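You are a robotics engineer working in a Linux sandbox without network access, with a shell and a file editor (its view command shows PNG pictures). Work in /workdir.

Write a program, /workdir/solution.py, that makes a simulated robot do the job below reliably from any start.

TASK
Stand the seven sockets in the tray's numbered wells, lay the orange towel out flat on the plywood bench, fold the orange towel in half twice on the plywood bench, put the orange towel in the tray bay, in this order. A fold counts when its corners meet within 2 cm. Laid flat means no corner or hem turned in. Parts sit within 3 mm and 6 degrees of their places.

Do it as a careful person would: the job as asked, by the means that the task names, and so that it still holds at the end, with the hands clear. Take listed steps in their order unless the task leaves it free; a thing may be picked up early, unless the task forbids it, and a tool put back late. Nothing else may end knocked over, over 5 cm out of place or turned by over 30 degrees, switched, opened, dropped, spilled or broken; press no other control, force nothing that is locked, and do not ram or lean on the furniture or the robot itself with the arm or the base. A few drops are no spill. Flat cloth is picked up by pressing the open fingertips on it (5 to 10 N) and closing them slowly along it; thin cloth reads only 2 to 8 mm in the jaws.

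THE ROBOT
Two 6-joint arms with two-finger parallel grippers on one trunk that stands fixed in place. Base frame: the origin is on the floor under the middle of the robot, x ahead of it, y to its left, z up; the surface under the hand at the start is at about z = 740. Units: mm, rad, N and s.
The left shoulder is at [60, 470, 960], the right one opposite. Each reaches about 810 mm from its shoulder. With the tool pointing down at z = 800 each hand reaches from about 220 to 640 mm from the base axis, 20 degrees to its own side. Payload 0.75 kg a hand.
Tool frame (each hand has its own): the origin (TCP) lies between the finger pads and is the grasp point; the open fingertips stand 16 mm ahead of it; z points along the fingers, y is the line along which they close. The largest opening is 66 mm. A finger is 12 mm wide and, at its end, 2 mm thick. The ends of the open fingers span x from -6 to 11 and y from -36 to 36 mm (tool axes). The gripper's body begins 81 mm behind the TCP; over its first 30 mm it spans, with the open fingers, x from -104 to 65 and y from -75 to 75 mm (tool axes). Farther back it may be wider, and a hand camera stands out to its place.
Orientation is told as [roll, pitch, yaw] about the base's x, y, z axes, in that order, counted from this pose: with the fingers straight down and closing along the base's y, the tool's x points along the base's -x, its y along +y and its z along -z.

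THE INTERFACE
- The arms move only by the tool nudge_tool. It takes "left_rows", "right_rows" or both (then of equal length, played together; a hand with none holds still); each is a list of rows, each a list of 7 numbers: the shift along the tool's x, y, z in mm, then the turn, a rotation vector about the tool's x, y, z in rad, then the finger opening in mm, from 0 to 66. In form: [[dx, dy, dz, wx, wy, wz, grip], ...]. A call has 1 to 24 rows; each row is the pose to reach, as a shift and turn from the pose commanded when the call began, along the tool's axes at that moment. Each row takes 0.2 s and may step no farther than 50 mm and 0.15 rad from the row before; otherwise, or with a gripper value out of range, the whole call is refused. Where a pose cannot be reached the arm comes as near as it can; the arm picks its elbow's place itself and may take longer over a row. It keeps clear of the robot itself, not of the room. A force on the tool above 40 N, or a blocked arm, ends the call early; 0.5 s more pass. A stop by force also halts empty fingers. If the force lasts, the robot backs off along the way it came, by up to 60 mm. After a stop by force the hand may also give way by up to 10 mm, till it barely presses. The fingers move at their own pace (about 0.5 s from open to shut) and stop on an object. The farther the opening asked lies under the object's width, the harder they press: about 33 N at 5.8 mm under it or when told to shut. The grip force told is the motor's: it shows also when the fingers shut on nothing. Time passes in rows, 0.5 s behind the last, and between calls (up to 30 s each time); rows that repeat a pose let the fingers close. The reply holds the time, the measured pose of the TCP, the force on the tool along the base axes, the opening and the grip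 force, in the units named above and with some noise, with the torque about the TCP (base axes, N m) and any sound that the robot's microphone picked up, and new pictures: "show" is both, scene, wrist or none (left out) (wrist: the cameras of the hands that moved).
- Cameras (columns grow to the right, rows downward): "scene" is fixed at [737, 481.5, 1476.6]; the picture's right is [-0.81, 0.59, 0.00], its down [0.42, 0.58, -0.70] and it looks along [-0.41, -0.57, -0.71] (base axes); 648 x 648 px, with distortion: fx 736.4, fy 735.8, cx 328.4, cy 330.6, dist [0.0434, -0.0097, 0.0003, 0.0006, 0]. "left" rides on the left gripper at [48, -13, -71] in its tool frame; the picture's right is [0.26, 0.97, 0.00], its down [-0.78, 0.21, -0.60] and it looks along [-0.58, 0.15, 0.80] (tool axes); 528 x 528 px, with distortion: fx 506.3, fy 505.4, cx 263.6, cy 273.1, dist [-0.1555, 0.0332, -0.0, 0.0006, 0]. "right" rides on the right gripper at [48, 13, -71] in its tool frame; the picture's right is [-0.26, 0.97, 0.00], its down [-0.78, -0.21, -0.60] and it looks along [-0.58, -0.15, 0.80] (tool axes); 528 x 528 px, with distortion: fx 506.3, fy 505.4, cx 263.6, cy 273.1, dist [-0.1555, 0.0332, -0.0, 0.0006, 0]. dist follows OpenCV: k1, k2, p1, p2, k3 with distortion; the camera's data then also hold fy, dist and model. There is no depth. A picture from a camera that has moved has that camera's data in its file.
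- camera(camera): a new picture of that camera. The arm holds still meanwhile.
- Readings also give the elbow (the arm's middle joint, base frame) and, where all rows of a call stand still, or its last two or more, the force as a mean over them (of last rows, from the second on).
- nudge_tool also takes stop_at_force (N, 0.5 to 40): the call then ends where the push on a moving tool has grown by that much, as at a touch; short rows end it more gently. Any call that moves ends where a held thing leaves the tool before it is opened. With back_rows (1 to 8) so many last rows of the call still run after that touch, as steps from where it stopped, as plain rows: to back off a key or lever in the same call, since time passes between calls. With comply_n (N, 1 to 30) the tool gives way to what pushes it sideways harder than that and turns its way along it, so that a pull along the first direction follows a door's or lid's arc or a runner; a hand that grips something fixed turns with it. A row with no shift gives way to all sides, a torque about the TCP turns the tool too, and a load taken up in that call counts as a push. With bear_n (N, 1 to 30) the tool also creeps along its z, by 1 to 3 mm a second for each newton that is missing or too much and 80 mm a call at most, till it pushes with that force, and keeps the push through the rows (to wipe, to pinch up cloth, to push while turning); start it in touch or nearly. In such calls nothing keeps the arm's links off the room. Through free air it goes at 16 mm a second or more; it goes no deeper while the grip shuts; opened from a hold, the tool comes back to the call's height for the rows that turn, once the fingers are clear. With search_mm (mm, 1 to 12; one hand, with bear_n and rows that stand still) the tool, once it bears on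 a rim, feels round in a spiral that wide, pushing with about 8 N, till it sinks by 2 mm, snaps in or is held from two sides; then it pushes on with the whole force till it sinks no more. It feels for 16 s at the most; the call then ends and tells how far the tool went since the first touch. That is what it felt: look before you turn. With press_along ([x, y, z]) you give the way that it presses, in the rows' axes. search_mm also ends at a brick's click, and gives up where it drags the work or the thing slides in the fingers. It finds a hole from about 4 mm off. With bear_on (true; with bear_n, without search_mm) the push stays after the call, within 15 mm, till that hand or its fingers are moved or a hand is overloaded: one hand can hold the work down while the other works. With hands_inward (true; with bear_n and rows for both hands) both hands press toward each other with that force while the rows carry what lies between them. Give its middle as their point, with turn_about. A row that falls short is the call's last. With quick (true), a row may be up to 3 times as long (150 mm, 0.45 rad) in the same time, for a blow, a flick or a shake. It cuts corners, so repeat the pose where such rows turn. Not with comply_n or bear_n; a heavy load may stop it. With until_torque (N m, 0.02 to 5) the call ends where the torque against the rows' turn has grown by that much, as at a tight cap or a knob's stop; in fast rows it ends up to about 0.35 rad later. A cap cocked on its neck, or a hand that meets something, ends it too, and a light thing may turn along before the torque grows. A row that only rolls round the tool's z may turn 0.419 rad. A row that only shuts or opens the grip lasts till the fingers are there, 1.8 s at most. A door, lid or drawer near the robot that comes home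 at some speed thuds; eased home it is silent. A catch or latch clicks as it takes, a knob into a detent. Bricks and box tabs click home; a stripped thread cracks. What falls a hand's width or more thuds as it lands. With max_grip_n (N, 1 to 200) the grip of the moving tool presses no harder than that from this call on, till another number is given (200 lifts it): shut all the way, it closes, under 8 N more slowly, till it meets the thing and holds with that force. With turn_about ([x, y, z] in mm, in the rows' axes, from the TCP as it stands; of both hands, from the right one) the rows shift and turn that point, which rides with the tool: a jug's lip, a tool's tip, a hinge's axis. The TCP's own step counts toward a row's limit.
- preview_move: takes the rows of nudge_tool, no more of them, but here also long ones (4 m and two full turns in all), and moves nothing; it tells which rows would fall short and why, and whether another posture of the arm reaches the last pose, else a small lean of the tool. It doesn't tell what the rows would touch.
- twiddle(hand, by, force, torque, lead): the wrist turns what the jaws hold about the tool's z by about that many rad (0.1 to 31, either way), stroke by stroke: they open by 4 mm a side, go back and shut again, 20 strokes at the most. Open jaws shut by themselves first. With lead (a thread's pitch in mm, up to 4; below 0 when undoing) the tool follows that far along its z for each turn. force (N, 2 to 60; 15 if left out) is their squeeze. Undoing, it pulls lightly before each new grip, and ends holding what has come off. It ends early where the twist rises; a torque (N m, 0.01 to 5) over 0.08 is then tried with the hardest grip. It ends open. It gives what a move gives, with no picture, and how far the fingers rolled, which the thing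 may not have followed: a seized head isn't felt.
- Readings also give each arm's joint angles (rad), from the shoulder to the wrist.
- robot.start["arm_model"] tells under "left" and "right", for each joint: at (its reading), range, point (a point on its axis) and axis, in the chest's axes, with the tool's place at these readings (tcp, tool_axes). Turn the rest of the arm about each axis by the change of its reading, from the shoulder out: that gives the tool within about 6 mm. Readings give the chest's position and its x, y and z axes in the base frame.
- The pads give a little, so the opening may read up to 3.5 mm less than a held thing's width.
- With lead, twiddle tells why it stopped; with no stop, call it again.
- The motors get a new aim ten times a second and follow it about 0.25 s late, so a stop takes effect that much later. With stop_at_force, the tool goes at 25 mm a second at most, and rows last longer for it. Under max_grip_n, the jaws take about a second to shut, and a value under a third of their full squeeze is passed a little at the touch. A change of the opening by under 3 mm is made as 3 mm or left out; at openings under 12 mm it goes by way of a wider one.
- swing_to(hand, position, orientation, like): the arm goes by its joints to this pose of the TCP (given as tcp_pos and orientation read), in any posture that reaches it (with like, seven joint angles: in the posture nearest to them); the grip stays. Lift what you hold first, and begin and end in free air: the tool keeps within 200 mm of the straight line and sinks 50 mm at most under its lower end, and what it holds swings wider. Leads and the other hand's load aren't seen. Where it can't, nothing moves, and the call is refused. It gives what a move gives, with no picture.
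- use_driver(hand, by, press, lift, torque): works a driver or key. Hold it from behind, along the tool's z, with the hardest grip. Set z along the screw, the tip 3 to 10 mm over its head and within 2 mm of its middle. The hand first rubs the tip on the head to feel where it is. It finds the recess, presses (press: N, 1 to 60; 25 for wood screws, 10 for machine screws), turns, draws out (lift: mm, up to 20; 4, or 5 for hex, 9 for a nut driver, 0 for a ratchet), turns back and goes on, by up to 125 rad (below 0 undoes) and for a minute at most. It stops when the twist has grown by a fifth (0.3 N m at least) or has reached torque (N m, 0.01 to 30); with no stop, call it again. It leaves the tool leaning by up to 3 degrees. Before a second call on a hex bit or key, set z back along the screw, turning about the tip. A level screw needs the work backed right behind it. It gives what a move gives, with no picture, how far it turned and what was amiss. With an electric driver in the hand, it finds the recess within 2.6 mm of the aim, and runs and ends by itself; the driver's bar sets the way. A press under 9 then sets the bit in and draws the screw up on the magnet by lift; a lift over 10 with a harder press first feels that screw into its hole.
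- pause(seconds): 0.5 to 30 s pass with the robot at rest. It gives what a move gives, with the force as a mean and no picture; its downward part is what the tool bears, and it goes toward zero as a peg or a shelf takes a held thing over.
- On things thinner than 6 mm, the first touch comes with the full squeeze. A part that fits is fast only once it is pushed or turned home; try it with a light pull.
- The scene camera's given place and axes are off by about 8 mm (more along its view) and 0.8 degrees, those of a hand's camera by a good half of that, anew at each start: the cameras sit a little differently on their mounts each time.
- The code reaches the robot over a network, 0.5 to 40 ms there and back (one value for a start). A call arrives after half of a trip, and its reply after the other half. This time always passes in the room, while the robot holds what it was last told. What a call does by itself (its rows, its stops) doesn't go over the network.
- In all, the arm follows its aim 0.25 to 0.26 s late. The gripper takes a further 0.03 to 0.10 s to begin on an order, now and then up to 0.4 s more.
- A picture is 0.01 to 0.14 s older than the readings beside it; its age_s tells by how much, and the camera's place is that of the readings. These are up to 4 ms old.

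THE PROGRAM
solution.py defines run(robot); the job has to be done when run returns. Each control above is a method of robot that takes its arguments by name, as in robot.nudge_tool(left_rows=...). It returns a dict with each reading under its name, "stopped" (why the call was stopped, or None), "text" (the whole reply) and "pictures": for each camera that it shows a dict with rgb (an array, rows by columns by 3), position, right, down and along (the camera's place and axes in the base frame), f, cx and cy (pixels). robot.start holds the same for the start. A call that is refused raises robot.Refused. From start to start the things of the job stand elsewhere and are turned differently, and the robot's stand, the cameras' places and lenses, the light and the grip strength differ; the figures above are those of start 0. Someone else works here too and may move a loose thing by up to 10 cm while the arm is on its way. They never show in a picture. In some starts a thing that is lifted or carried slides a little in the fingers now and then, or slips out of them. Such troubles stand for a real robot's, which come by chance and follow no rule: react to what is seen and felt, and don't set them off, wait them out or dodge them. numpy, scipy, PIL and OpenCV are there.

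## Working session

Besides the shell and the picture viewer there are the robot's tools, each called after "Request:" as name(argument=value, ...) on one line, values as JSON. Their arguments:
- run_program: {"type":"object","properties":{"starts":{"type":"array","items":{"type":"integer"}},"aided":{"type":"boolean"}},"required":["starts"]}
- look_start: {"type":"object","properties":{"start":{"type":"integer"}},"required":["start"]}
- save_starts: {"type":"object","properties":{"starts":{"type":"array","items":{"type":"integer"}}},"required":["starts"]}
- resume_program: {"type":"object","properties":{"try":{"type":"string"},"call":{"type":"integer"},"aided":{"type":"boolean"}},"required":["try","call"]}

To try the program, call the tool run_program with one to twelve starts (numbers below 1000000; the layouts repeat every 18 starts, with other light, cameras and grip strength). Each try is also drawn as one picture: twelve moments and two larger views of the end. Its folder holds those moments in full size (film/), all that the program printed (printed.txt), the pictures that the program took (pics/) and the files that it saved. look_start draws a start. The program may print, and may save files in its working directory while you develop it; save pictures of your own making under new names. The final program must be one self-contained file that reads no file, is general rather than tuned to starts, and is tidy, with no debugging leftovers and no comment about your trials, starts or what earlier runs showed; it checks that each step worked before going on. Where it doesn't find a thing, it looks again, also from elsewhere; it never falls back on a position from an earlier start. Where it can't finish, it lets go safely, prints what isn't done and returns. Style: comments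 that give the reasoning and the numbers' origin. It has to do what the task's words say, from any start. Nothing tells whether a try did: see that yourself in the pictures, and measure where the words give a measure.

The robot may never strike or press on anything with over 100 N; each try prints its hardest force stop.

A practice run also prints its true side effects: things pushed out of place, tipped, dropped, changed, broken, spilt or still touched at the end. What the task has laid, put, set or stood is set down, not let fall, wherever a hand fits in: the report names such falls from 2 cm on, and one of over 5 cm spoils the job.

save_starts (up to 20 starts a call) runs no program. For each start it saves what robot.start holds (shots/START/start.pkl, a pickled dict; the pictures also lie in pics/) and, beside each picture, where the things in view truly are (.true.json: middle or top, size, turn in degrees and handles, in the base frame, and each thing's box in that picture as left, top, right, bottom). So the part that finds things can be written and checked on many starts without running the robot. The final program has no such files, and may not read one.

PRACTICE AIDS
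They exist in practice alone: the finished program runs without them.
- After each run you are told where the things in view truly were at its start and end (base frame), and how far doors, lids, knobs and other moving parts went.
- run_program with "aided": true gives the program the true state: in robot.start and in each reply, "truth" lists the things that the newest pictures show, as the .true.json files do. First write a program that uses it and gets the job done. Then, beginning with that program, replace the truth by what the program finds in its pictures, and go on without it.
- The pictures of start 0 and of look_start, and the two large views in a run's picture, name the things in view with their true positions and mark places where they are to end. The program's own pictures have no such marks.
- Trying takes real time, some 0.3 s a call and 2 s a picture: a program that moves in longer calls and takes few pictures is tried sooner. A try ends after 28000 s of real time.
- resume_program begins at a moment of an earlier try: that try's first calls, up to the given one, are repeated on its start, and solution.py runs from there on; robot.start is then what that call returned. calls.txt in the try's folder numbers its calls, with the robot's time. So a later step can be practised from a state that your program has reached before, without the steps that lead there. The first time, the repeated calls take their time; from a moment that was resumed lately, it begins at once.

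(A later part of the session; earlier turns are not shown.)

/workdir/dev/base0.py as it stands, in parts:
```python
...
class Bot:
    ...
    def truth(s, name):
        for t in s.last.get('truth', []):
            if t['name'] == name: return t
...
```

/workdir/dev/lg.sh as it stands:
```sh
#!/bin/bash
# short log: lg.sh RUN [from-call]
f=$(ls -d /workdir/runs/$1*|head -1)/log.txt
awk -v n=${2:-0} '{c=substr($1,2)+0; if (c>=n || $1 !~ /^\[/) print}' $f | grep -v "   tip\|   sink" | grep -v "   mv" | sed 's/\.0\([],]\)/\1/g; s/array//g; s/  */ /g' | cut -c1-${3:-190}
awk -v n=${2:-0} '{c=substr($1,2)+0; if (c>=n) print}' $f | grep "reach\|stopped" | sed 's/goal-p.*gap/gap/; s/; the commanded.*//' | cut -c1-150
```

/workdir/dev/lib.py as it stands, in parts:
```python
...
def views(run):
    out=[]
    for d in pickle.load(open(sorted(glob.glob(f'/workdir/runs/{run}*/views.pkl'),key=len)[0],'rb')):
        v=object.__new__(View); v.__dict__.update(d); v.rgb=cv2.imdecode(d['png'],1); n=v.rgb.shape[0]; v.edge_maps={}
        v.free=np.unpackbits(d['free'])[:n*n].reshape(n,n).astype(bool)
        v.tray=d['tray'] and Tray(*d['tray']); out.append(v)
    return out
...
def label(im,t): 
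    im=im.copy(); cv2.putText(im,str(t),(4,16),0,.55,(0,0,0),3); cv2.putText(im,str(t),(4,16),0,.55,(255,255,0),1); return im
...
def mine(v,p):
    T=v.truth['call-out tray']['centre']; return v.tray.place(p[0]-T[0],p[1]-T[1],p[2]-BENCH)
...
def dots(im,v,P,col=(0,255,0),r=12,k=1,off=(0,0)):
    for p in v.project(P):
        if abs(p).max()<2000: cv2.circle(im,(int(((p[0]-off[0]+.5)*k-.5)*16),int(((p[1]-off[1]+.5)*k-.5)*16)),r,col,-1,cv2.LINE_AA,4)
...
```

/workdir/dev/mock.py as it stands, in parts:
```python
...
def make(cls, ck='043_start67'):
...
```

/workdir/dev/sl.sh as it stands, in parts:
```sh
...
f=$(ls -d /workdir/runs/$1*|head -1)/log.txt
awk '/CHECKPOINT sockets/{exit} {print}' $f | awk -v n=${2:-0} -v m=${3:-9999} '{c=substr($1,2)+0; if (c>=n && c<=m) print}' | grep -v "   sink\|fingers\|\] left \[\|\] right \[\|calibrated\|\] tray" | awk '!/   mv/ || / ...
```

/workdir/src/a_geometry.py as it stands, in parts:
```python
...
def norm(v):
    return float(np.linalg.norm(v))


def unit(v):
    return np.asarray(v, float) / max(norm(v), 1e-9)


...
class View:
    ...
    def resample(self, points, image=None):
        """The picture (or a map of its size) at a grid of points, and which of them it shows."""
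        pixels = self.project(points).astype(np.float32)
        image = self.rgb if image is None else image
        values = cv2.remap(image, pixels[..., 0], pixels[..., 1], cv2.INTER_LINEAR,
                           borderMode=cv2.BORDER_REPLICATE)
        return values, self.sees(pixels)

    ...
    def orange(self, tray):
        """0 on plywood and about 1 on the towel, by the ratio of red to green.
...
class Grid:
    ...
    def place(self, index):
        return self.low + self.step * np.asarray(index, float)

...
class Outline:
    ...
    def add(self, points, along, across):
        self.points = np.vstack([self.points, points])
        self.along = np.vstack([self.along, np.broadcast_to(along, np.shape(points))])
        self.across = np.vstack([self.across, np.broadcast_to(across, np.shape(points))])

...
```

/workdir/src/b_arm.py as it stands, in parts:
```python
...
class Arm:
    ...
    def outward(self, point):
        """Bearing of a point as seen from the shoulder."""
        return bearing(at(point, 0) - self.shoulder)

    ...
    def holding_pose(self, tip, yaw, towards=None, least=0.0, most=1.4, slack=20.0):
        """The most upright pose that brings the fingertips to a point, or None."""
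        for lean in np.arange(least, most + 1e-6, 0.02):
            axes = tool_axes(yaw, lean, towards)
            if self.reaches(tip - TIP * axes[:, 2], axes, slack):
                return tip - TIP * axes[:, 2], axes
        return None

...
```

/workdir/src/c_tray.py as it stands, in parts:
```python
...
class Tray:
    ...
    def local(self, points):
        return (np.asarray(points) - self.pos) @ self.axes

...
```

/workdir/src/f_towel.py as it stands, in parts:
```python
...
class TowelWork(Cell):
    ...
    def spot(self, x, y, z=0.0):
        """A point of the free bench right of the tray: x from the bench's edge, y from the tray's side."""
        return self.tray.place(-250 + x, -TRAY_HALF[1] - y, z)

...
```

View /tmp/o.png

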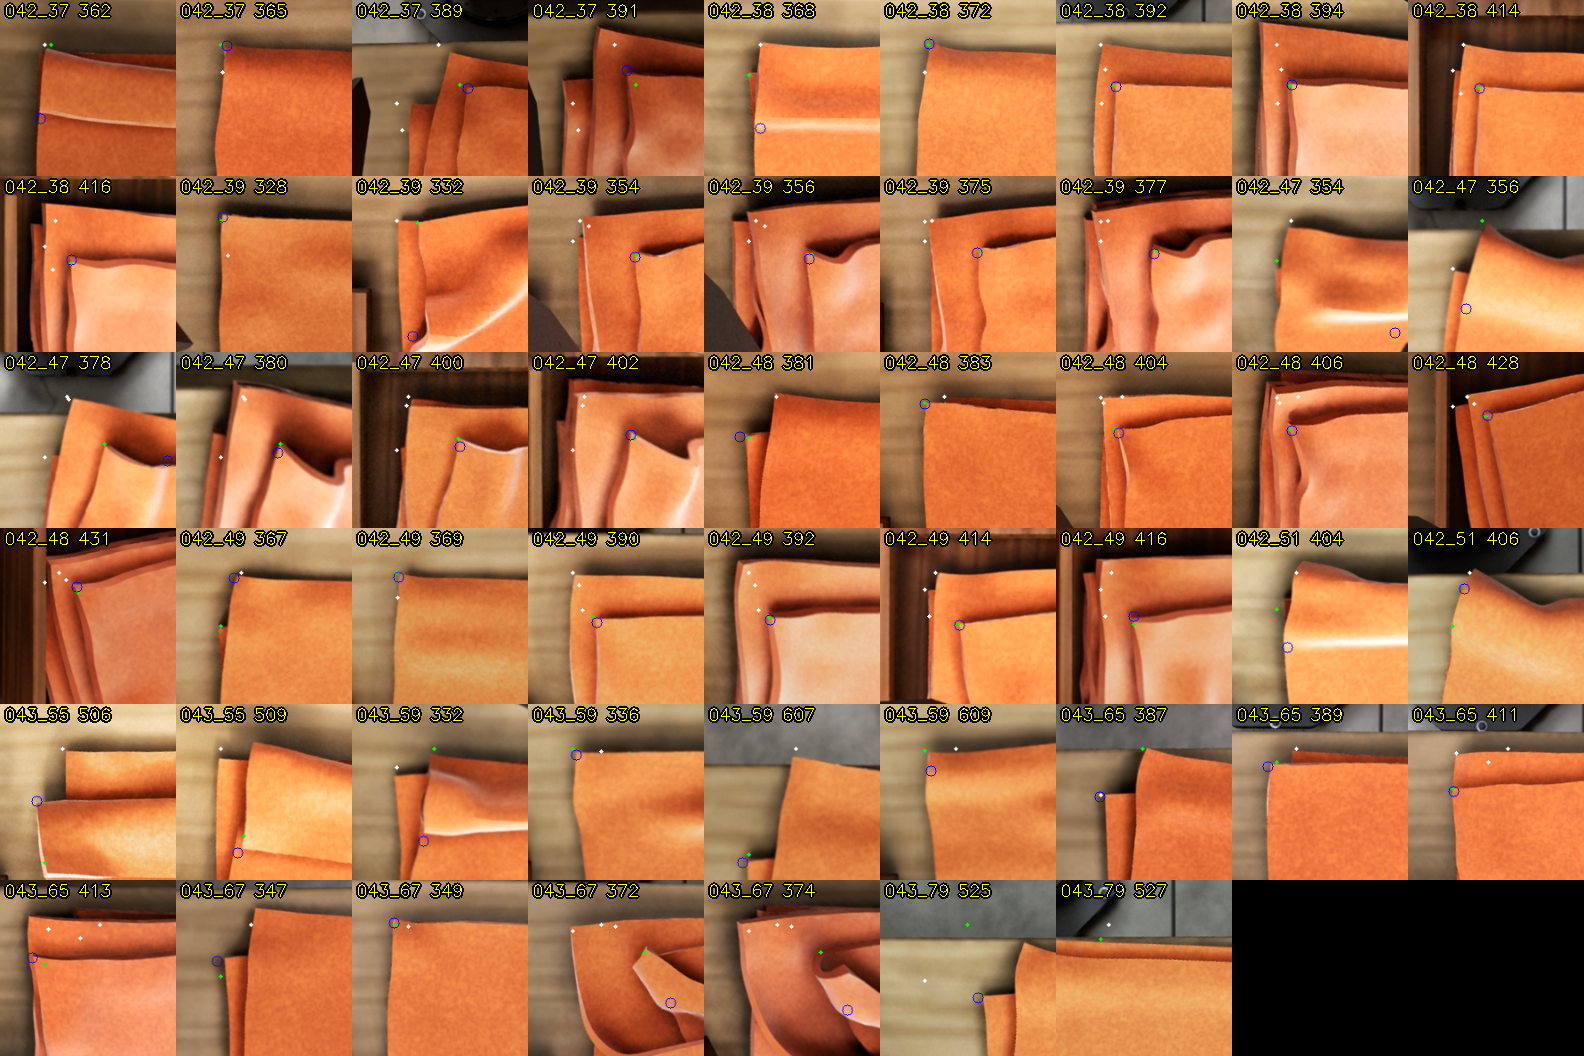

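```bash
cd /workdir/dev; cat > k3.py <<'EOF'
from lib import *
V=[v for v in views('046_start97') if v.tag=='scan'][:40:8]
rows=[]
for v in V:
    o=v.orange(v.tray); rows.append(np.vstack([label(cv2.resize(v.rgb,(320,320)),f'{v.call} {v.cam}'),cv2.resize(np.dstack([np.clip(o*200,0,255).astype(np.uint8)]*3),(320,320))]))
cv2.imwrite('/tmp/o.png',np.hstack(rows)[...,::-1])
EOF
python3 k3.py
```

```text
(no output)
```

View /tmp/o.png

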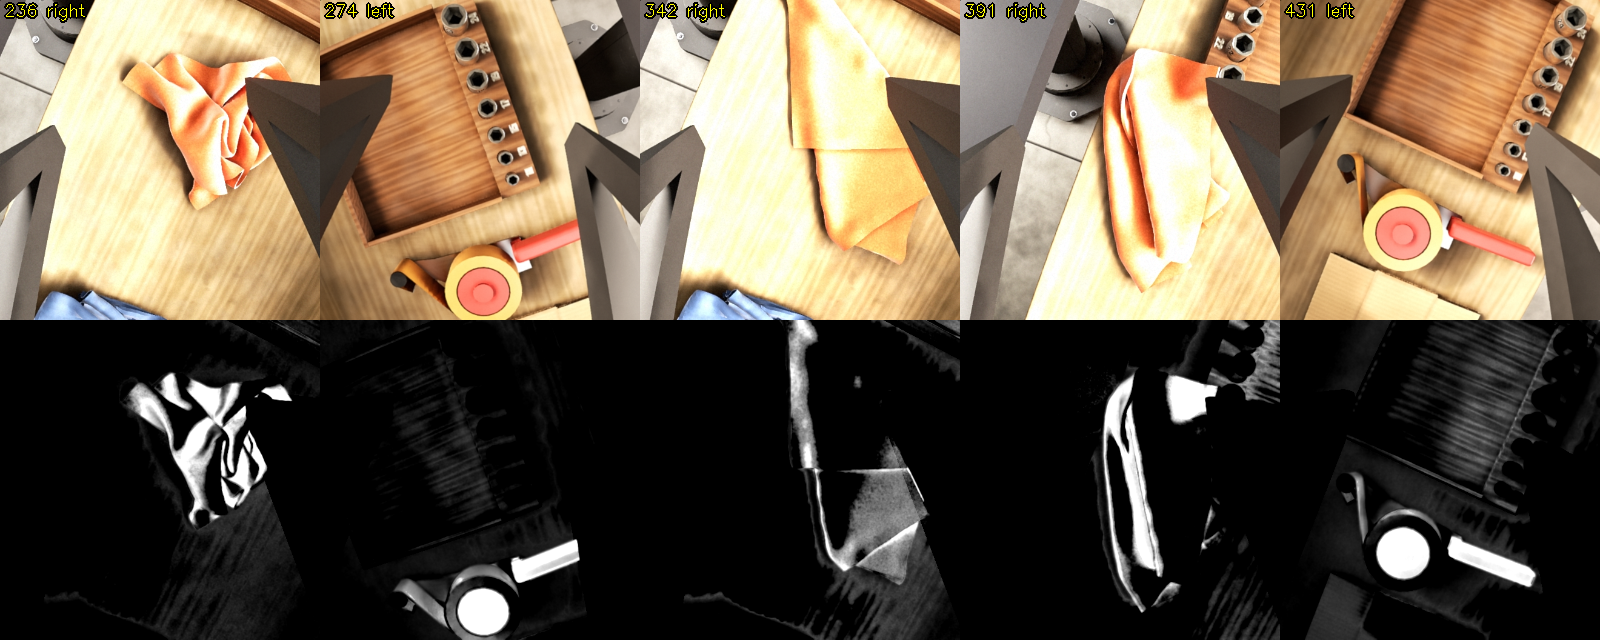

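```bash
cd /workdir/dev; cat > k4.py <<'EOF'
from lib import *
V={v.call:v for v in views('046_start97')}
def sc(P,col,im,i,j):
    for p in P[::3]: im[511-int(np.clip((p[j]-0)*2,0,511)),int(np.clip(p[i]*2,0,511))]=col
ims=[]
v=V[342]; f=528/320
def box(v,x0,y0,x1,y1): return cv2.GaussianBlur(v.rgb,(0,0),1)[int(y0*f):int(y1*f),int(x0*f):int(x1*f)].reshape(-1,3)
wood=np.vstack([box(v,80,10,145,280),box(v,140,270,280,315),box(V[391],10+130,300,310,318),box(V[236],150,220,300,315)])
tow=np.vstack([box(v,165,20,220,140),box(v,195,160,260,230),box(V[391],175,70,240,250)])
for i,j in((1,2),(1,0)):
    im=np.zeros((512,512,3),np.uint8); sc(wood,(0,255,0),im,i,j); sc(tow,(255,80,0),im,i,j); ims.append(im)
ims.append(cv2.resize(v.rgb,(512,512)))
cv2.imwrite('/tmp/o.png',np.hstack(ims)[...,::-1])
for n,P in(('wood',wood),('tow',tow)):
    for g in range(150,256,10):
        m=(P[:,1]>=g)&(P[:,1]<g+10)
        if m.sum()>20: print(n,g,m.sum(),np.percentile(P[m,0],[10,50,90]),np.percentile(P[m,1].astype(int)-P[m,2],[10,50,90]))
EOF
python3 k4.py
```

```text
wood 150 1756 [191. 196. 200.] [49. 52. 55.]
wood 160 2933 [201. 206. 211.] [51. 54. 59.]
wood 170 4812 [211. 215. 219.] [52. 56. 60.]
wood 180 5980 [219. 223. 228.] [53. 57. 62.]
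wood 190 7056 [228. 232. 239.] [55. 60. 64.]
wood 200 8359 [235. 240. 247.] [57. 61. 67.]
wood 210 7757 [243. 248. 253.] [56. 61. 67.]
wood 220 7375 [251. 254. 255.] [54. 63. 71.]
wood 230 4687 [253. 254. 255.] [53. 63. 70.]
wood 240 3441 [253. 254. 255.] [51. 61. 67.]
wood 250 53507 [253. 254. 255.] [13. 33. 55.]
tow 150 628 [249. 253. 254.] [54. 72. 77.]
tow 160 685 [249. 253. 254.] [56. 77. 81.]
tow 170 693 [251. 253. 254.] [63.2 82.  85. ]
tow 180 890 [252. 254. 254.] [81. 86. 88.]
tow 190 879 [252. 254. 255.] [84. 89. 92.]
tow 200 1944 [252. 254. 255.] [88. 94. 96.]
tow 210 4659 [253. 254. 255.] [93. 96. 98.]
tow 220 3485 [253. 254. 255.] [84. 96. 98.]
tow 230 2046 [253. 254. 255.] [67. 88. 95.]
tow 240 3179 [252.8 254.  255. ] [62.8 75.  87. ]
tow 250 38228 [253. 254. 255.] [ 0. 29. 63.]/workdir/dev/k4.py:4: RuntimeWarning: overflow encountered in scalar multiply
  for p in P[::3]: im[511-int(np.clip((p[j]-0)*2,0,511)),int(np.clip(p[i]*2,0,511))]=col
```

View /tmp/o.png

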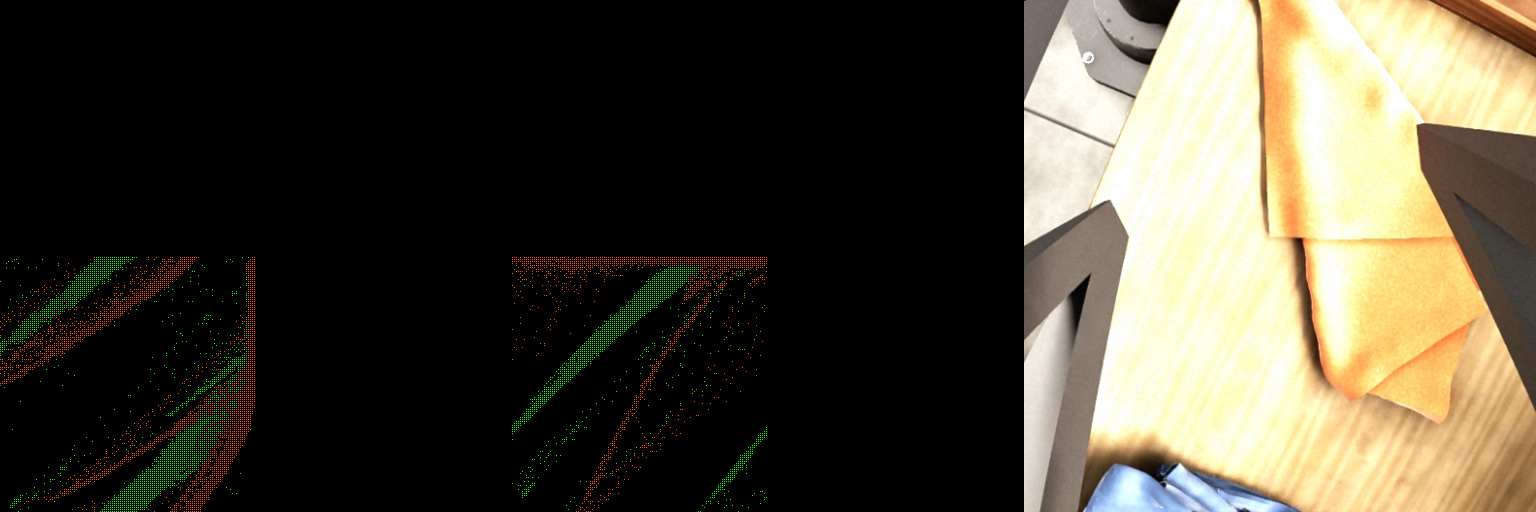

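```bash
cd /workdir/dev; cat > k5.py <<'EOF'
import glob,pickle,cv2,numpy as np
for f in sorted(glob.glob('/workdir/runs/0[34]*_start*/views.pkl')):
    if f.split('/')[-2][:3] not in('036','039','042','043','045','046'): continue
    D=pickle.load(open(f,'rb')); s=f.split('/')[-2]
    for cam in('left','right','scene'):
        L=[cv2.imdecode(d['png'],1) for d in [d for d in D if d['cam']==cam][::4][:14]]
        if not L: continue
        m=np.array([i.mean() for i in L]); g=np.array([(i[...,1]>=245).mean() for i in L]); r=np.array([(i[...,0]>=250).mean() for i in L])
        s+=f" | {cam[0]} mean {m.mean():3.0f}±{m.std():2.0f} G{100*g.mean():3.0f} R{100*r.mean():3.0f}"
    print(s)
EOF
python3 k5.py
```

```text
036_start11 | l mean  80±12 G  0 R  1 | r mean  82±14 G  0 R  1 | s mean  78± 3 G  0 R  0
036_start13 | l mean  73±15 G  0 R  0 | r mean 113±17 G  0 R 18 | s mean  89± 1 G  0 R  2
036_start14 | l mean  78±14 G  0 R  0 | r mean 116± 9 G  0 R 12 | s mean 112± 2 G  0 R  8
036_start3 | l mean  83±14 G  0 R  1 | r mean 104± 9 G  0 R  4 | s mean 101± 6 G  1 R  2
036_start4 | l mean  82±14 G  0 R  1 | r mean  97± 6 G  0 R  2 | s mean 105± 2 G  1 R  4
036_start5 | l mean  88±12 G  0 R  1 | r mean 115±12 G  0 R 16 | s mean 100± 1 G  0 R  2
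036_start6 | l mean 110±18 G  1 R  6 | r mean 130±11 G  0 R 16 | s mean 129± 8 G  0 R  1
036_start7 | l mean 105±19 G  2 R  6 | r mean 101±16 G  0 R  0 | s mean 122± 1 G  0 R  7
039_start18 | l mean  86±12 G  0 R  1 | r mean 102±10 G  0 R  1 | s mean  89± 7 G  0 R  1
039_start19 | l mean  85±11 G  0 R  0 | r mean  97± 9 G  0 R  2 | s mean 102± 3 G  0 R  3
039_start20 | l mean 100±16 G  0 R  4 | r mean 107± 4 G  0 R 13 | s mean  93± 4 G  0 R  1
039_start21 | l mean  90±14 G  1 R  3 | r mean 112± 9 G  0 R  1 | s mean 101± 2 G  0 R  0
039_start23 | l mean  98± 4 G  0 R  0 | r mean 133± 9 G  0 R 11 | s mean 140± 5 G  5 R  7
039_start24 | l mean  81±17 G  0 R  0 | r mean 115±13 G  0 R 15 | s mean  93± 4 G  1 R  3
039_start25 | l mean  64±12 G  0 R  0 | r mean  77±11 G  0 R  0 | s mean  98± 3 G  1 R  2
039_start27 | l mean  95± 7 G  0 R  0 | r mean  97± 7 G  0 R  1 | s mean  93± 2 G  0 R  0
039_start29 | l mean  86±13 G  0 R  1 | r mean 108±12 G  0 R  5 | s mean 107± 1 G  0 R  2
039_start31 | l mean  82±15 G  0 R  1 | r mean 100±20 G  0 R  7 | s mean  99± 2 G  0 R  0
039_start32 | l mean  88±20 G  0 R  3 | r mean 105±16 G  0 R 12 | s mean 102± 3 G  0 R  3
039_start33 | l mean  76±14 G  0 R  0 | r mean  82±12 G  0 R  0 | s mean 104± 2 G  1 R  1
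042_start37 | l mean  81±15 G  0 R  1 | r mean  81±11 G  0 R  0 | s mean  93± 3 G  0 R  0
042_start38 | l mean  96±16 G  1 R  3 | r mean 111± 8 G  0 R  8 | s mean 107± 3 G  0 R  2
042_start39 | l mean  90± 8 G  1 R  3 | r mean 108±15 G  0 R  9 | s mean 110± 2 G  1 R  3
042_start41 | l mean  93±11 G  0 R  2 | r mean 104±12 G  0 R  7 | s mean  84± 1 G  0 R  0
042_start43 | l mean 102±19 G  0 R  4 | r mean 126±21 G  0 R 13 | s mean 123± 1 G  0 R  0
042_start44 | l mean  92±20 G  0 R  0 | r mean 130±12 G  0 R 12 | s mean 119± 2 G  0 R  5
042_start47 | l mean  95±13 G  0 R  2 | r mean 119±15 G  0 R  9 | s mean 102± 1 G  2 R  4
042_start48 | l mean  79±17 G  0 R  0 | r mean  90± 9 G  0 R  4 | s mean  96± 3 G  0 R  1
042_start49 | l mean  93±19 G  0 R  3 | r mean 100±10 G  0 R  1 | s mean  94± 1 G  0 R  0
042_start51 | l mean  94±15 G  1 R  1 | r mean 118±22 G  0 R 12 | s mean 108± 2 G  0 R  5
042_start53 | l mean  93±11 G  0 R  1 | r mean 108± 7 G  0 R  2 | s mean 111± 1 G  0 R  2
042_start61 | l mean  82±17 G  0 R  2 | r mean  96±20 G  0 R  1 | s mean 110± 2 G  0 R  5
043_start55 | l mean 105±19 G  2 R  8 | r mean 112±15 G  0 R 11 | s mean 119± 1 G  1 R  1
043_start57 | l mean  98±13 G  0 R  0 | r mean 145±14 G  0 R 22 | s mean 151± 3 G  1 R  8
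043_start59 | l mean 104±16 G  1 R  4 | r mean 108±19 G  0 R  2 | s mean 129± 2 G  1 R  0
043_start65 | l mean  95±18 G  0 R  1 | r mean 102±16 G  0 R  2 | s mean 104± 1 G  0 R  0
043_start67 | l mean  75±11 G  0 R  1 | r mean  92±12 G  0 R  0 | s mean  91± 1 G  0 R  0
043_start79 | l mean  80±14 G  0 R  0 | r mean 101±17 G  0 R  1 | s mean 108± 1 G  0 R  2
045_start74 | l mean 112±27 G  2 R 13 | r mean 126±24 G  1 R 17 | s mean 148± 4 G  2 R  4
045_start75 | l mean  85±11 G  0 R  1 | r mean 129± 8 G  0 R 21 | s mean 101± 8 G  0 R  6
045_start77 | l mean  82±15 G  0 R  2 | r mean  88±21 G  0 R  3 | s mean  99± 5 G  0 R  0
045_start78 | l mean  94±17 G  0 R  1 | r mean  95±12 G  0 R  0 | s mean 115± 3 G  0 R  8
045_start80 | l mean  63±14 G  0 R  0 | r mean  82±14 G  0 R  0 | s mean 107± 2 G  0 R  0
045_start85 | l mean  78±13 G  0 R  1 | r mean 126± 6 G  0 R 24 | s mean  89± 1 G  0 R  0
046_start75 | l mean  81±11 G  0 R  2 | r mean 115±23 G  0 R 21 | s mean  96± 3 G  0 R  4
046_start80 | l mean  73±15 G  0 R  0 | r mean  81±13 G  0 R  0 | s mean 108± 2 G  0 R  0
046_start83 | l mean  81±12 G  0 R  0 | r mean 107±21 G  0 R 17 | s mean 104± 3 G  0 R  9
046_start86 | l mean  88±14 G  1 R  1 | r mean  96±15 G  0 R  6 | s mean 105± 2 G  0 R  1
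046_start87 | l mean 102±19 G  1 R  2 | r mean 127±20 G  0 R  6 | s mean 130± 0 G  0 R  5
046_start97 | l mean 124±16 G  2 R 17 | r mean 173±19 G 27 R 45 | s mean 141± 0 G  4 R  3
```

```bash
cd /workdir/dev; cat > k6.py <<'EOF'
from lib import *
V=[v for v in views('046_start97') if v.cam!='scene']
tray=V[-1].tray; P=np.array([tray.place(-250+x,-145-y,0) for x,y in((30,200),(60,400),(200,30),(380,100),(400,300))])
for k,p in enumerate(P):
    rows=[]
    for v in V:
        if v.tray is None: continue
        rgb,seen=v.resample(p+np.array([[[i,j,0] for i in range(-8,9,2)] for j in range(-8,9,2)],float))
        if seen.all(): d=unit(p-v.pos); rows.append((v.cam[0],round(d[0],1),round(d[1],1),int(norm(p-v.pos)),*np.median(rgb,(0,1)).astype(int)))
    print(k,p.round()); seen=set()
    for r in sorted(rows):
        if r[:3] not in seen: seen.add(r[:3]); print('   ',*r,end=';')
    print()
EOF
python3 k6.py
```

```text
0 [ 281. -322.  740.]
    l 0.0 -1.0 567 244 215 164;    r -0.5 -0.1 507 255 255 238;    r -0.5 0.3 549 254 254 223;    r -0.4 0.3 535 255 254 224;    r -0.3 0.0 454 254 255 231;    r -0.3 0.1 454 255 254 219;    r -0.2 0.0 361 254 253 205;    r -0.1 -0.2 462 254 254 231;    r -0.0 -0.2 456 254 254 223;    r 0.1 -0.5 504 254 254 228;
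1 [ 310. -523.  740.]
    l 0.1 -1.0 762 250 225 182;    r -0.5 0.0 510 254 254 215;    r -0.3 -0.5 546 254 254 230;    r -0.2 -0.4 482 255 255 220;
2 [ 452. -154.  740.]
    l 0.3 -0.9 379 72 30 10;    l 0.4 -0.8 453 138 124 98;    l 0.4 -0.7 260 86 39 16;    l 0.5 -0.8 412 119 76 48;    l 0.6 -0.7 331 94 82 69;    l 0.6 -0.6 302 254 220 154;    r -0.3 0.5 520 254 236 173;    r -0.2 0.2 465 254 251 184;    r -0.2 0.3 464 255 247 179;    r -0.2 0.4 493 254 232 166;    r -0.1 0.2 462 254 248 181;    r -0.0 -0.3 461 254 249 181;    r -0.0 -0.2 455 255 238 174;    r 0.1 -0.3 355 254 254 185;    r 0.1 0.4 475 254 249 183;    r 0.1 0.5 491 255 236 171;    r 0.3 -0.3 397 255 247 181;    r 0.3 -0.0 366 255 236 169;    r 0.6 -0.1 199 254 229 163;
3 [ 632. -225.  740.]
    l 0.5 -0.8 512 233 194 134;    l 0.6 -0.7 456 230 191 131;    l 0.7 -0.7 570 240 201 142;    l 0.7 -0.6 410 221 182 123;    l 0.8 -0.6 496 229 190 130;    r 0.0 0.3 478 242 213 159;    r 0.0 0.4 485 255 245 184;    r 0.1 0.3 468 255 234 170;    r 0.2 0.0 461 254 225 162;    r 0.2 0.1 457 255 232 170;    r 0.2 0.2 468 254 227 165;    r 0.3 -0.3 499 246 213 152;    r 0.9 0.3 387 254 250 186;
4 [ 650. -425.  740.]
    l 0.5 -0.8 587 204 161 106;    l 0.6 -0.8 566 216 171 113;    l 0.6 -0.7 611 226 179 119;    r 0.0 -0.0 444 255 178 91;    r 0.1 -0.1 449 169 127 82;    r 0.1 -0.0 449 180 133 86;    r 0.2 -0.3 484 229 188 128;    r 0.2 -0.2 466 237 196 134;    r 0.2 -0.1 457 237 196 135;    r 0.2 0.2 466 212 174 118;    r 0.3 -0.3 506 241 199 136;    r 0.5 -0.2 503 220 179 122;    r 0.5 -0.1 509 230 190 129;
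```

```bash
cd /workdir/dev; ./lg.sh 046_start87 600 210 | awk -F'[][ ]' '$2<=650' | grep -v "pinch \|touch\|fits" | head -30; awk -F'[][ ]' '$2>=631 && $2<=642' ../runs/046_start87/log.txt | grep "mv" | cut -c1-170; python3 sc.py -n 6 046_start87:540-640
```

```text
[615 962s] SCAN area 0.58 open 0.59 top 769.00 [[466, -281, 749], [274, -81, 752], [502, -433, 747], [267, -572, 743]] [277.3 419.8 272.7 352.7]
[615 962s] STATE {'state': 'heap', 'draws': 0} 0.58
[615 962s] PAIR 0.73 [280.3 -92.1 740. ] [ 516.1 -433.1 740. ]
[615 962s] seam 0.17
[630 996s] SCAN area 0.60 open 0.64 top 787.00 [[171, -243, 576], [314, -160, 787], [502, -433, 747], [266, -572, 743]] [267.6 333.8 273.5 381. ]
[630 996s] STATE {'state': 'heap', 'draws': 0} 0.60
[630 996s] PAIR 0.46 [ 297.5 -136.7 740. ] [ 258.8 -584.5 740. ]




[622 987s]    mv r tip [ 213.3 -320.7  771.1] gap 4.00  ["right hand out of reach, approached as far as the arm can: row 15 (row 15: the arm would mee
[631 1000s]    mv r tip [ 331.5 -400.  1010. ] goal-p [2.3 1.2 4.4] rot [ 0.  -0.9  0.5] F [2.  0.6 1.2] gap 66.10  
[632 1003s]    mv l tip [ 299.5 -153.4  781.2] goal-p [-1.2 -4.2  7.7] rot [-0.6  0.  -0.3] F [-2.1  5.1 -0.1] gap 66.10  
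[633 1004s]    mv l tip [ 300.2 -155.9  767.4] goal-p [-3.  -5.9  7.3] rot [-1.   0.1 -0.4] F [-1.9  5.1  1.6] gap 66.10  
[634 1005s]    mv l tip [ 298.4 -160.1  754.9] goal-p [-3.  -3.6  7.5] rot [-0.5  0.3 -0.5] F [ 0.4 -2.3 -0.4] gap 66.10  
[635 1006s]    mv l tip [ 297.3 -158.5  749.9] goal-p [-2.1 -2.9  4.6] rot [-0.4  0.2 -0.3] F [-1.1  3.2  0.5] gap 66.10  
[636 1013s]    mv l tip [ 294.9 -160.2  741.1] goal-p [ 0.2 -1.3 13.4] rot [ 0.   0.  -0.2] F [-1.9  3.2  3. ] gap 0.00  
[637 1015s]    mv l tip [ 300.5 -158.8  741.2] goal-p [-5.5 -1.3 -0.1] rot [-0.1  0.1 -0.4] F [0.4 1.9 4.5] gap 30.10  
[638 1016s]    mv l tip [ 297.4 -150.9  783.9] goal-p [-2.5 -8.8 26.9] rot [-2.1 -0.6 -0.3] F [-0.1 -0.8 -1.7] gap 30.10  
[639 1020s]    mv l tip [ 333.8  398.6 1010.3] goal-p [-0.1  0.2  4.2] rot [ 0.3 -0.1 -0.4] F [2.5 0.3 1. ] gap 66.10  
[640 1023s]    mv r tip [ 383.  -314.  1080.9] goal-p [2.8 2.8 4.7] rot [ 0.5 -0.5  0.2] F [-2.8  0.4 -1.1] gap 66.10  
[642 1024s]    mv r tip [ 383.3 -314.  1081.1] goal-p [2.6 2.8 4.5] rot [ 0.5 -0.5  0.2] F [-2.5  0.  -1.8] gap 66.10  
```

View /tmp/o.png

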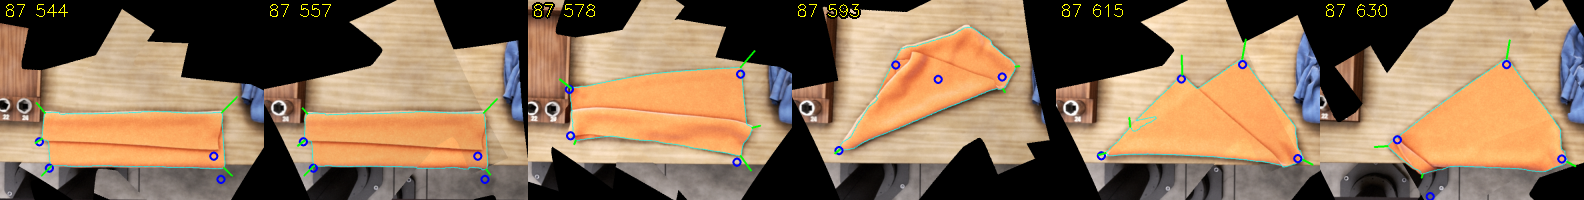

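```bash
cd /workdir/dev; ./lg.sh 046_start87 0 170 | awk -F'[][ ]' '$2<=405' | grep -v "survey\|pick miss\|\] tray\|close" | head -90
```

```text
[22 35s] fingers left [-4.9 -1.3 0.3] 59 0.84
[38 66s] fingers right [-5.1 -1.8 -7.3] 63 0.51
[38 66s] calibrated [503.7 67.1 740. ] -0.01 [1.2 1. 2.1 1.4 1.5 1.5 1.7 1.6 1.3 1.3 1.2 0.9 1.4 1.3 2. 1. ] ['l', 'l', 'l', 'l', 'l', 'l', 'l', 'l', 'l', 'r', 'r', 'r', 
[38 66s] left [ 0.9 0.1 -0.3 -3.5 -1.1 1. ] [ 5. -1.4 2.9 0.9 0. 2. ] [ 0.3 1.1 -0. ]
[38 66s] right [-0.4 -0.1 -0.5 -1.4 0.7 -3.2] [ 4. 0.9 -0.1 -0.9 -0. -0.1] [-0.1 -0.2 0.1]
[45 84s] patch [362. 359.] [22. 56.] [(13, 0.09), (13, 0.07), (24, 0.07), (24, 0.06)]
[45 84s] patch [286. 128.] [57. 40.] [(24, -0.0), (24, 0.04), (24, 0.21), (24, 0.22)]
[45 84s] patch [ 302. -130.] [43. 18.] [(13, 0.12), (13, 0.12)]
[45 84s] patch [ 296. -216.] [35. 19.] [(13, 0.27), (13, 0.23)]
[47 88s] patch [362. 359.] [22. 56.] [(13, 0.09), (13, 0.07)]
[47 88s] patch [ 302. -130.] [43. 18.] [(13, 0.12), (13, 0.12)]
[47 88s] TRANSFER 19 [325.1 98.2 740. ] [0. 0. 1.] to [404.5 46.4 748. ] [0. 0. 1.] left
[57 106s] in hand 0.81 foot [ 6. 1.2 13.9] change [-1.9 1.9 1.2] 1.13
[82 126s] in hand 0.75 foot [11.7 1.2 26.7] change [ 5.6 0. 12.7] 0.20
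[107 146s] in hand 0.78 foot [11.2 1.4 27. ] change [-0.4 0.3 0.3] 0.85
[132 166s] in hand 0.77 foot [10.8 1.3 27. ] change [-0.4 -0.1 0.1] 0.14
[157 185s] in hand 0.77 foot [11.2 1.4 26.9] change [ 0.4 0.1 -0.2] 0.64
[182 205s] in hand 0.78 foot [10.8 1.4 26.3] change [-0.4 0. -0.5] 0.95
[186 209s] set down [ 0.8 -1.1 -0.4] [-1.2 1.1 7.3]
[190 216s] review 193 [-5.2 9. 0. ]
[190 216s] check 11 0.22 [-0.8 2.5 1.8] 4.19
[190 216s] check 13 0.48 [ 0. -7. -7.2] 3.58
[190 216s] check 15 0.46 [-0.3 -4.9 -6.9] 5.51
[190 216s] check 17 0.47 [-0.3 -3.8 -4.2] 3.28
[190 216s] check 19 0.65 [-0. -2.9 -1. ] 3.58
[190 216s] check 22 0.67 [ 0.3 0.6 -1.9] 0.42
[190 216s] check 24 0.67 [ 0.4 3.8 -1.8] 4.32
[192 218s] review 159 [-0.4 0.3 0. ]
[192 218s] check 11 0.62 [-0.4 -3.4 1.8] 5.57
[192 218s] check 13 0.64 [-0.6 -1.2 3.3] 1.15
[192 218s] check 15 0.69 [-0.2 0.5 1.3] 1.43
[192 218s] check 17 0.73 [-0.3 3.4 -2.2] 4.73
[192 218s] check 19 0.53 [-0.3 6.7 -2.2] 3.87
[192 218s] check 22 0.16 [-2.1 -3.1 1.2] 2.57
[192 218s] check 24 0.00 [0. 0. 0.] 0.02
[201 235s] patch [325. 367.] [59. 19.] [(24, 0.05), (24, 0.06)]
[201 235s] patch [284. 180.] [128. 37.] [(24, 0.24), (24, 0.22)]
[203 239s] TRANSFER 22 [325.5 -61.5 740. ] [0. 0. 1.] to [396.8 12.1 748. ] [0. 0. 1.] right
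[212 255s] in hand 0.81 foot [ 7.5 -1. 13.6] change [-1.6 -0.8 1. ] 0.57
[225 266s] check 22 0.70 [ 0.1 0. -1.2] 1.19
[225 266s] TRANSFER 19 [315.1 100.2 739.9] [0. 0. 1.] to [398. 54.8 748. ] [0. 0. 1.] left
[235 282s] in hand 0.83 foot [ 6.5 1.1 13.7] change [-1.5 0.7 1.4] 0.90
[248 293s] check 19 0.72 [-0.7 0.8 -0.7] 0.47
[248 293s] TRANSFER 17 [329.9 46.8 740. ] [0. 0. 1.] to [400.5 94.8 748. ] [0. 0. 1.] left
[257 304s] in hand 0.85 foot [ 6.8 1. 13.5] change [-0.6 1.1 0.7] 0.62
[270 316s] check 17 0.73 [-0.6 0.7 -0.6] 1.14
[270 316s] TRANSFER 15 [339.6 162.7 739.9] [0. 0. 1.] to [401.7 132.5 748. ] [0. 0. 1.] left
[279 326s] in hand 0.84 foot [ 5.6 1. 13.8] change [-1.3 1.5 1.1] 0.70
[295 340s] check 15 0.73 [-0.8 1. -1. ] 1.46
[295 340s] TRANSFER 24 [ 302.2 -214.8 739.9] [0. 0. 1.] to [395.2 -34.4 748. ] [0. 0. 1.] right
[305 354s] in hand 0.79 foot [ 1.7 -1.2 15.2] change [-1.8 0. 2.3] 0.23
[318 365s] check 24 0.75 [-0.7 -0.5 -2. ] 1.54
[318 365s] TRANSFER 13 [ 357.5 -144.3 740. ] [0. 0. 1.] to [305.1 6. 740. ] [0. 0. 1.] right
[327 376s] in hand 0.77 foot [-4.3 -1.1 12.6] change [-2.2 -2.1 2.2] 0.79
[331 380s] set down [-0.1 1. -0.9] [-1. -1.6 5.6]
[333 383s] TRANSFER 13 [305.1 6. 740. ] [0. 0. 1.] to [401.1 165.9 748. ] [0. 0. 1.] left
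[343 398s] in hand 0.84 foot [ 5.2 1. 13.4] change [-1.2 -0.6 0.5] 0.59
[359 412s] check 13 0.75 [-0. 0.8 -0.8] 0.33
[359 412s] TRANSFER 11 [ 424. -143.4 740. ] [0. 0. 1.] to [305.6 6.8 740. ] [0. 0. 1.] right
[369 425s] in hand 0.79 foot [-2.6 -0.9 13.7] change [-1.1 -0.2 1.5] 0.86
[373 429s] set down [ 0.5 -0.5 -0.6] [-1.8 -4. 3.2]
[375 432s] TRANSFER 11 [305.6 6.8 740. ] [0. 0. 1.] to [403.5 197.7 748. ] [0. 0. 1.] left
[385 447s] in hand 0.83 foot [ 5. 1.1 15. ] change [-1.5 1.1 2.9] 0.42
[400 460s] check 11 0.74 [-0.7 0.5 -1.2] 0.64
[402 464s] review 44 [ 0.4 -0.8 0. ]
[402 464s] check 11 0.71 [-0.1 -0.1 0.1] 2.93
[402 464s] check 13 0.78 [ 0.6 0.5 -1.4] 5.04
[402 464s] check 15 0.82 [-0. -0.2 1.2] 2.89
[402 464s] check 17 0.84 [ 0.6 0.1 -0.8] 1.56
[402 464s] check 19 0.83 [ 0.9 -0.6 1. ] 1.42
[402 464s] check 22 0.83 [ 0.4 -0.7 0.6] 0.11
[402 464s] check 24 0.80 [ 0.6 -0.6 1.4] 1.45
[404 466s] review 40 [-0.2 -0.4 0. ]
[405 470s] CHECKPOINT sockets 405
```

```bash
cd /workdir/dev; awk -F'[][ ]' '$2>=615 && $2<=630' ../runs/046_start87/log.txt | grep -v "   tip" | sed 's/goal-p.*gap/gap/' | cut -c1-330; awk -F'[][ ]' '$2>=544 && $2<=557' ../runs/046_start87/log.txt | grep -v "   tip" | sed 's/goal-p.*gap/gap/' | cut -c1-150
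```

```text
[615 962s] SCAN area 0.58 open 0.59 top 769.00 [[466.0, -281.0, 749.0], [274.0, -81.0, 752.0], [502.0, -433.0, 747.0], [267.0, -572.0, 743.0]] [277.3 419.8 272.7 352.7]
[615 962s] STATE {'state': 'heap', 'draws': 0} 0.58
[615 962s] PAIR 0.73 [280.3 -92.1 740. ] [ 516.1 -433.1  740. ]
[615 962s] seam 0.17
[616 967s]    mv r tip [ 452.  -285.4  815. ] gap 66.10  
[617 968s]    mv r tip [ 453.3 -284.6  789.6] gap 66.10  
[618 970s]    mv r tip [ 455.  -282.8  768. ] gap 66.10  
[619 970s]    mv r tip [ 456.2 -280.7  755.9] gap 66.10  
[620 971s]    mv r tip [ 453.5 -283.   745.8] gap 66.10  
[620 971s] touch miss [-1.5 -0.6 -1.2]
[621 983s]    mv r tip [ 453.6 -280.6  738. ] gap 4.50  
[621 983s] pinch right tip [ 453.6 -280.6  738. ] lean 0.00 force [-1.5  0.7  6.5] GAP 4.50
[622 987s]    mv r tip [ 213.3 -320.7  771.1] gap 4.00  ["right hand out of reach, approached as far as the arm can: row 15 (row 15: the arm would meet the robot's body; short by 9.0 mm and 0.017 rad)"]
[623 988s]    mv r tip [ 212.3 -320.5  770.2] gap 29.50  
[624 990s]    mv r tip [ 206.7 -325.8  836.2] gap 30.10  
[625 992s]    mv r tip [ 384.5 -313.8 1079.9] gap 66.10  
[627 994s]    mv r tip [ 337.5 -433.2 1082.4] gap 66.10  
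[629 996s]    mv r tip [ 279.5 -160.2 1084. ] gap 66.10  
[630 996s] SCAN area 0.60 open 0.64 top 787.00 [[171.0, -243.0, 576.0], [314.0, -160.0, 787.0], [502.0, -433.0, 747.0], [266.0, -572.0, 743.0]] [267.6 333.8 273.5 381. ]
[630 996s] STATE {'state': 'heap', 'draws': 0} 0.60
[630 996s] PAIR 0.46 [ 297.5 -136.7  740. ] [ 258.8 -584.5  740. ]
[544 766s] SCAN area 0.47 open 0.52 top 761.00 [[273.0, -502.0, 754.0], [215.0, -520.0, 690.0], [242.0, -91.0, 655.0], [309.0, -66.0, 748.0]] [ 88.  4
[544 766s] STATE {'state': 'strip', 'draws': 0} 0.47
[544 766s] fits 434.00 145.00 [ -2.3  -7.2   7.7 -12.8] 13.24 0.95
[545 772s]    mv r tip [ 267.8 -406.5  858.9] gap 43.90  
[546 773s]    mv r tip [ 259.9 -433.2  819.8] gap 43.90  
[547 774s]    mv r tip [ 261.1 -433.5  796.9] gap 43.90  
[548 775s]    mv r tip [ 260.  -433.5  785. ] gap 43.90  
[549 776s]    mv r tip [ 260.3 -433.3  776.7] gap 43.90  
[549 776s] touch miss [ 0.4  0.2 -0.3]
[550 778s]    mv r tip [ 260.2 -433.3  768.3] gap 43.90  
[550 778s] pressed [ 260.2 -433.3  768.3] outer z 28.22 [ 0.1 -0.9  1.4]
[551 782s]    mv r tip [ 259.1 -432.2  743.8] gap 0.00  
[551 782s] pinch right tip [ 259.1 -432.2  743.8] lean 0.00 force [-0.4 -0.7  1.1] GAP 0.00
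[552 784s]    mv r tip [ 258.6 -432.4  743.1] gap 29.50  
[553 786s]    mv r tip [ 252.8 -432.9  808.1] gap 29.70  
[554 789s]    mv r tip [ 395.9 -299.7 1081. ] gap 65.70  
[556 791s]    mv r tip [ 289.3 -432.3 1086.9] gap 65.70  
[557 791s] SCAN area 0.48 open 0.51 top 761.00 [[273.0, -502.0, 754.0], [215.0, -520.0, 690.0], [242.0, -91.0, 655.0], [309.0, -66.0, 748.0]] [ 88.  4
[557 791s] STATE {'state': 'heap', 'draws': 0} 0.48
[557 791s] PAIR 0.23 [312.8 -69.5 740. ] [ 380.3 -517.   740. ]
```

```bash
cd /workdir/dev; cat > k7.py <<'EOF'
from lib import *
ims=[]
for run in ('046_start80','046_start83','046_start86'):
  V=[v for v in views(run) if v.tag=='hem_under']
  for v in (V[:4] if run.endswith('80') else V[-4:]):
    t=v.tray; sp=lambda x,y,z: t.place(-250+x,-145-y,z); tip=v.poses[v.cam][0]+16*v.poses[v.cam][1][:,2]; ty=-145-t.local(tip)[1]; side=1 if v.cam=='left' else -1
    im=v.rgb.copy(); im[~v.free]//=2
    dots(im,v,np.array([sp(x,ty+side*y,6) for x in range(-10,110,10) for y in range(-10,30,10)]),r=24)
    dots(im,v,np.array([mine(v,p) for p in v.truth['orange towel']['own_corners']]),(255,255,255),r=60)
    ims.append(label(cv2.resize(im,(380,380)),f'{run[-2:]} {v.call} {v.cam}'))
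cv2.imwrite('/tmp/o.png',np.vstack([np.hstack(ims[i:i+4]) for i in range(0,12,4)])[...,::-1])
EOF
python3 k7.py; grep "hems" ../runs/046_start80/log.txt | head -4
```

```text
[368 576s] hems [45. 45.]
[371 578s] hems [45. 45.]
[516 860s] hems [ 45. 109.]
[519 862s] hems [45. 45.]
```

View /tmp/o.png

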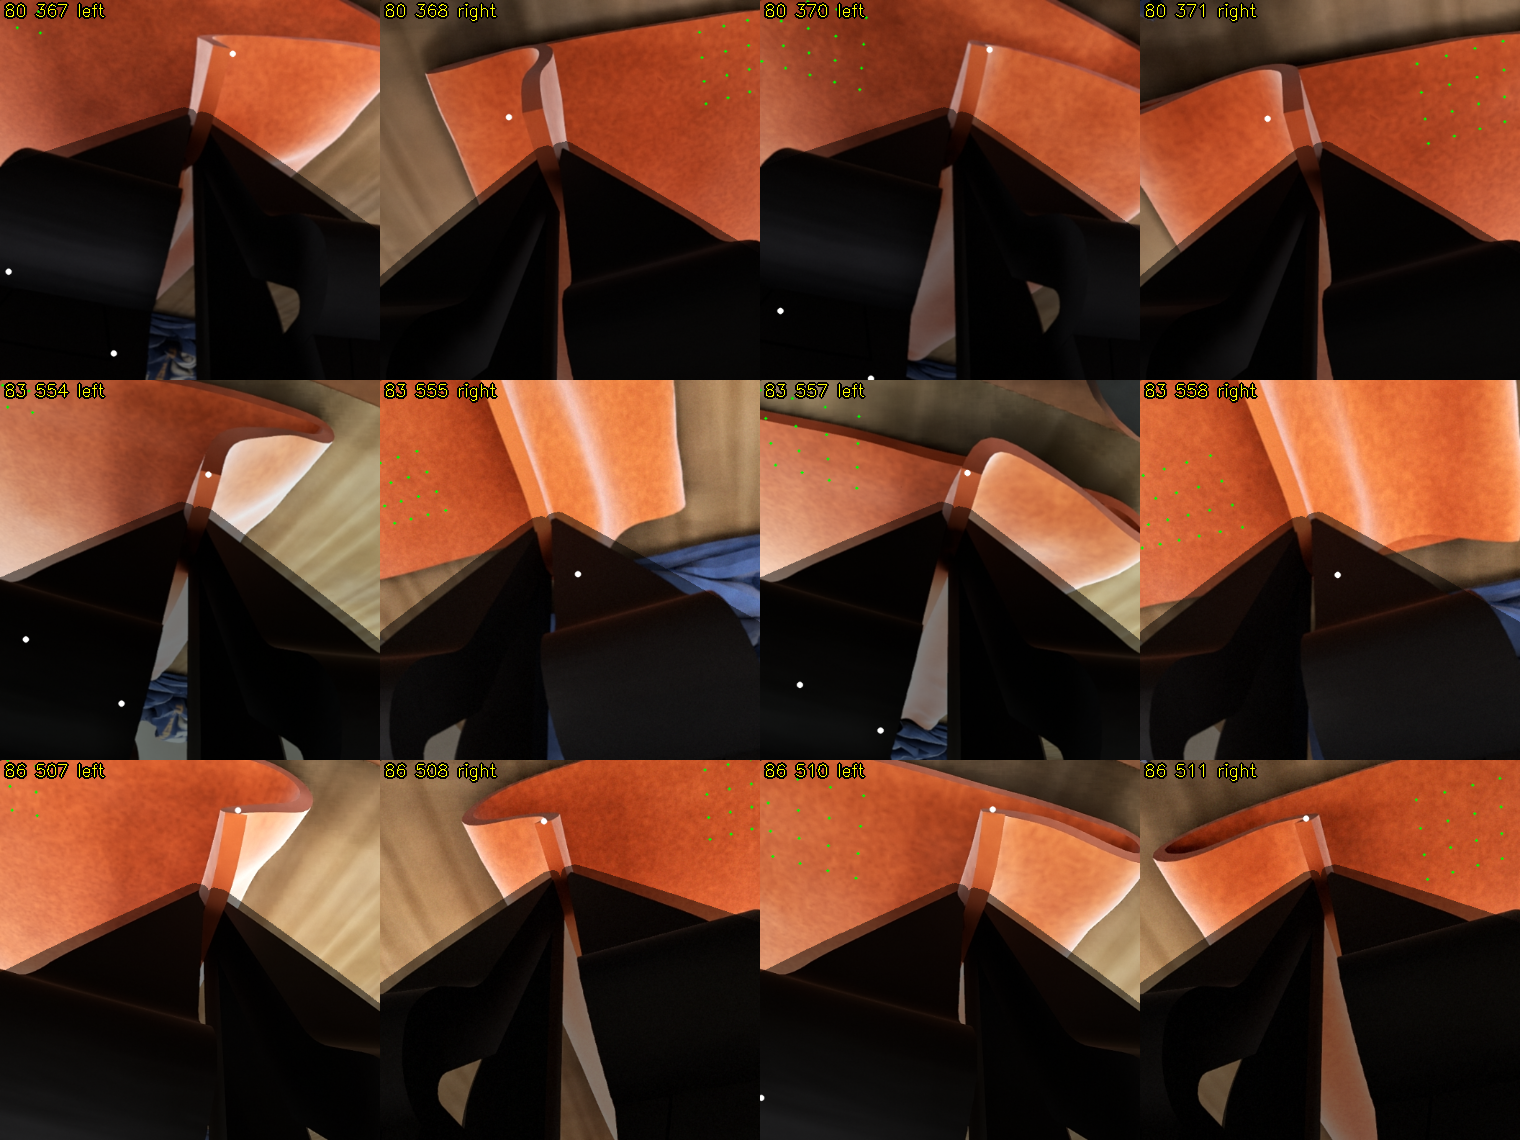

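```bash
cd /workdir/dev; cat > m4.py <<'EOF'
from mock import *
for ck in ('046_start97','046_start87','046_start83','046_start86','046_start75'):
  c=make(X,ck); L=c.left; out=[]
  for z in (40,70,90,110,130,150,180):
    out.append([next((x for x in range(390,100,-5) if L.holding_pose(c.spot(x,52,z),yaw,L.outward(c.spot(x,52)),most=1.7,slack=10)),0) for yaw in(np.pi/2,)])
  print(ck,c.tray.pos.round(),out)
EOF
python3 m4.py; python3 r1.py 045 | awk '{print $1,$2,$3,$4,$5}' > /tmp/a; python3 r1.py 045 | grep -o "lowx *-\?[0-9]*" | paste - - | paste /tmp/a - | head -50 | awk '{printf "%s %s %s/%s; ", $3,$1,$7,$9}'
```

```text
046_start97 [504.  21. 740.] [[200], [225], [240], [250], [260], [270], [275]]
046_start87 [497.  73. 740.] [[285], [305], [315], [330], [335], [345], [355]]
046_start83 [553. 125. 740.] [[280], [300], [310], [320], [330], [335], [340]]
046_start86 [551. 172. 740.] [[330], [345], [355], [365], [375], [380], [385]]
046_start75 [505. 123. 740.] [[330], [350], [360], [370], [375], [385], [390]]
o42 74 40/40; o26 74 26/36; o26 77 43/65; o26 80 44/24; o26 74 20/23; o26 77 34/32; o26 77 32/37; o26 80 12/48; o26 85 14/27; o33 74 31/66; o33 75 32/43; o33 77 22/66; o33 77 51/53; o33 78 46/56; o33 80 51/51; o33 80 57/33; o33 85 11/40; o33 85 36/48; o33 74 28/51; o33 77 30/54; o33 85 37/55; o33 74 26/41; o33 75 258/191; o33 78 25/41; o33 85 38/44; o42 74 34/53; o42 75 65/61; o42 77 44/57; o42 80 39/50; o42 85 25/44; o42 74 35/48; o42 75 55/57; o42 77 163/120; o42 78 38/32; o42 80 32/32; o42 85 27/28; o42 77 44/59; o42 78 52/70; o42 80 44/69; o42 85 /; 
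```

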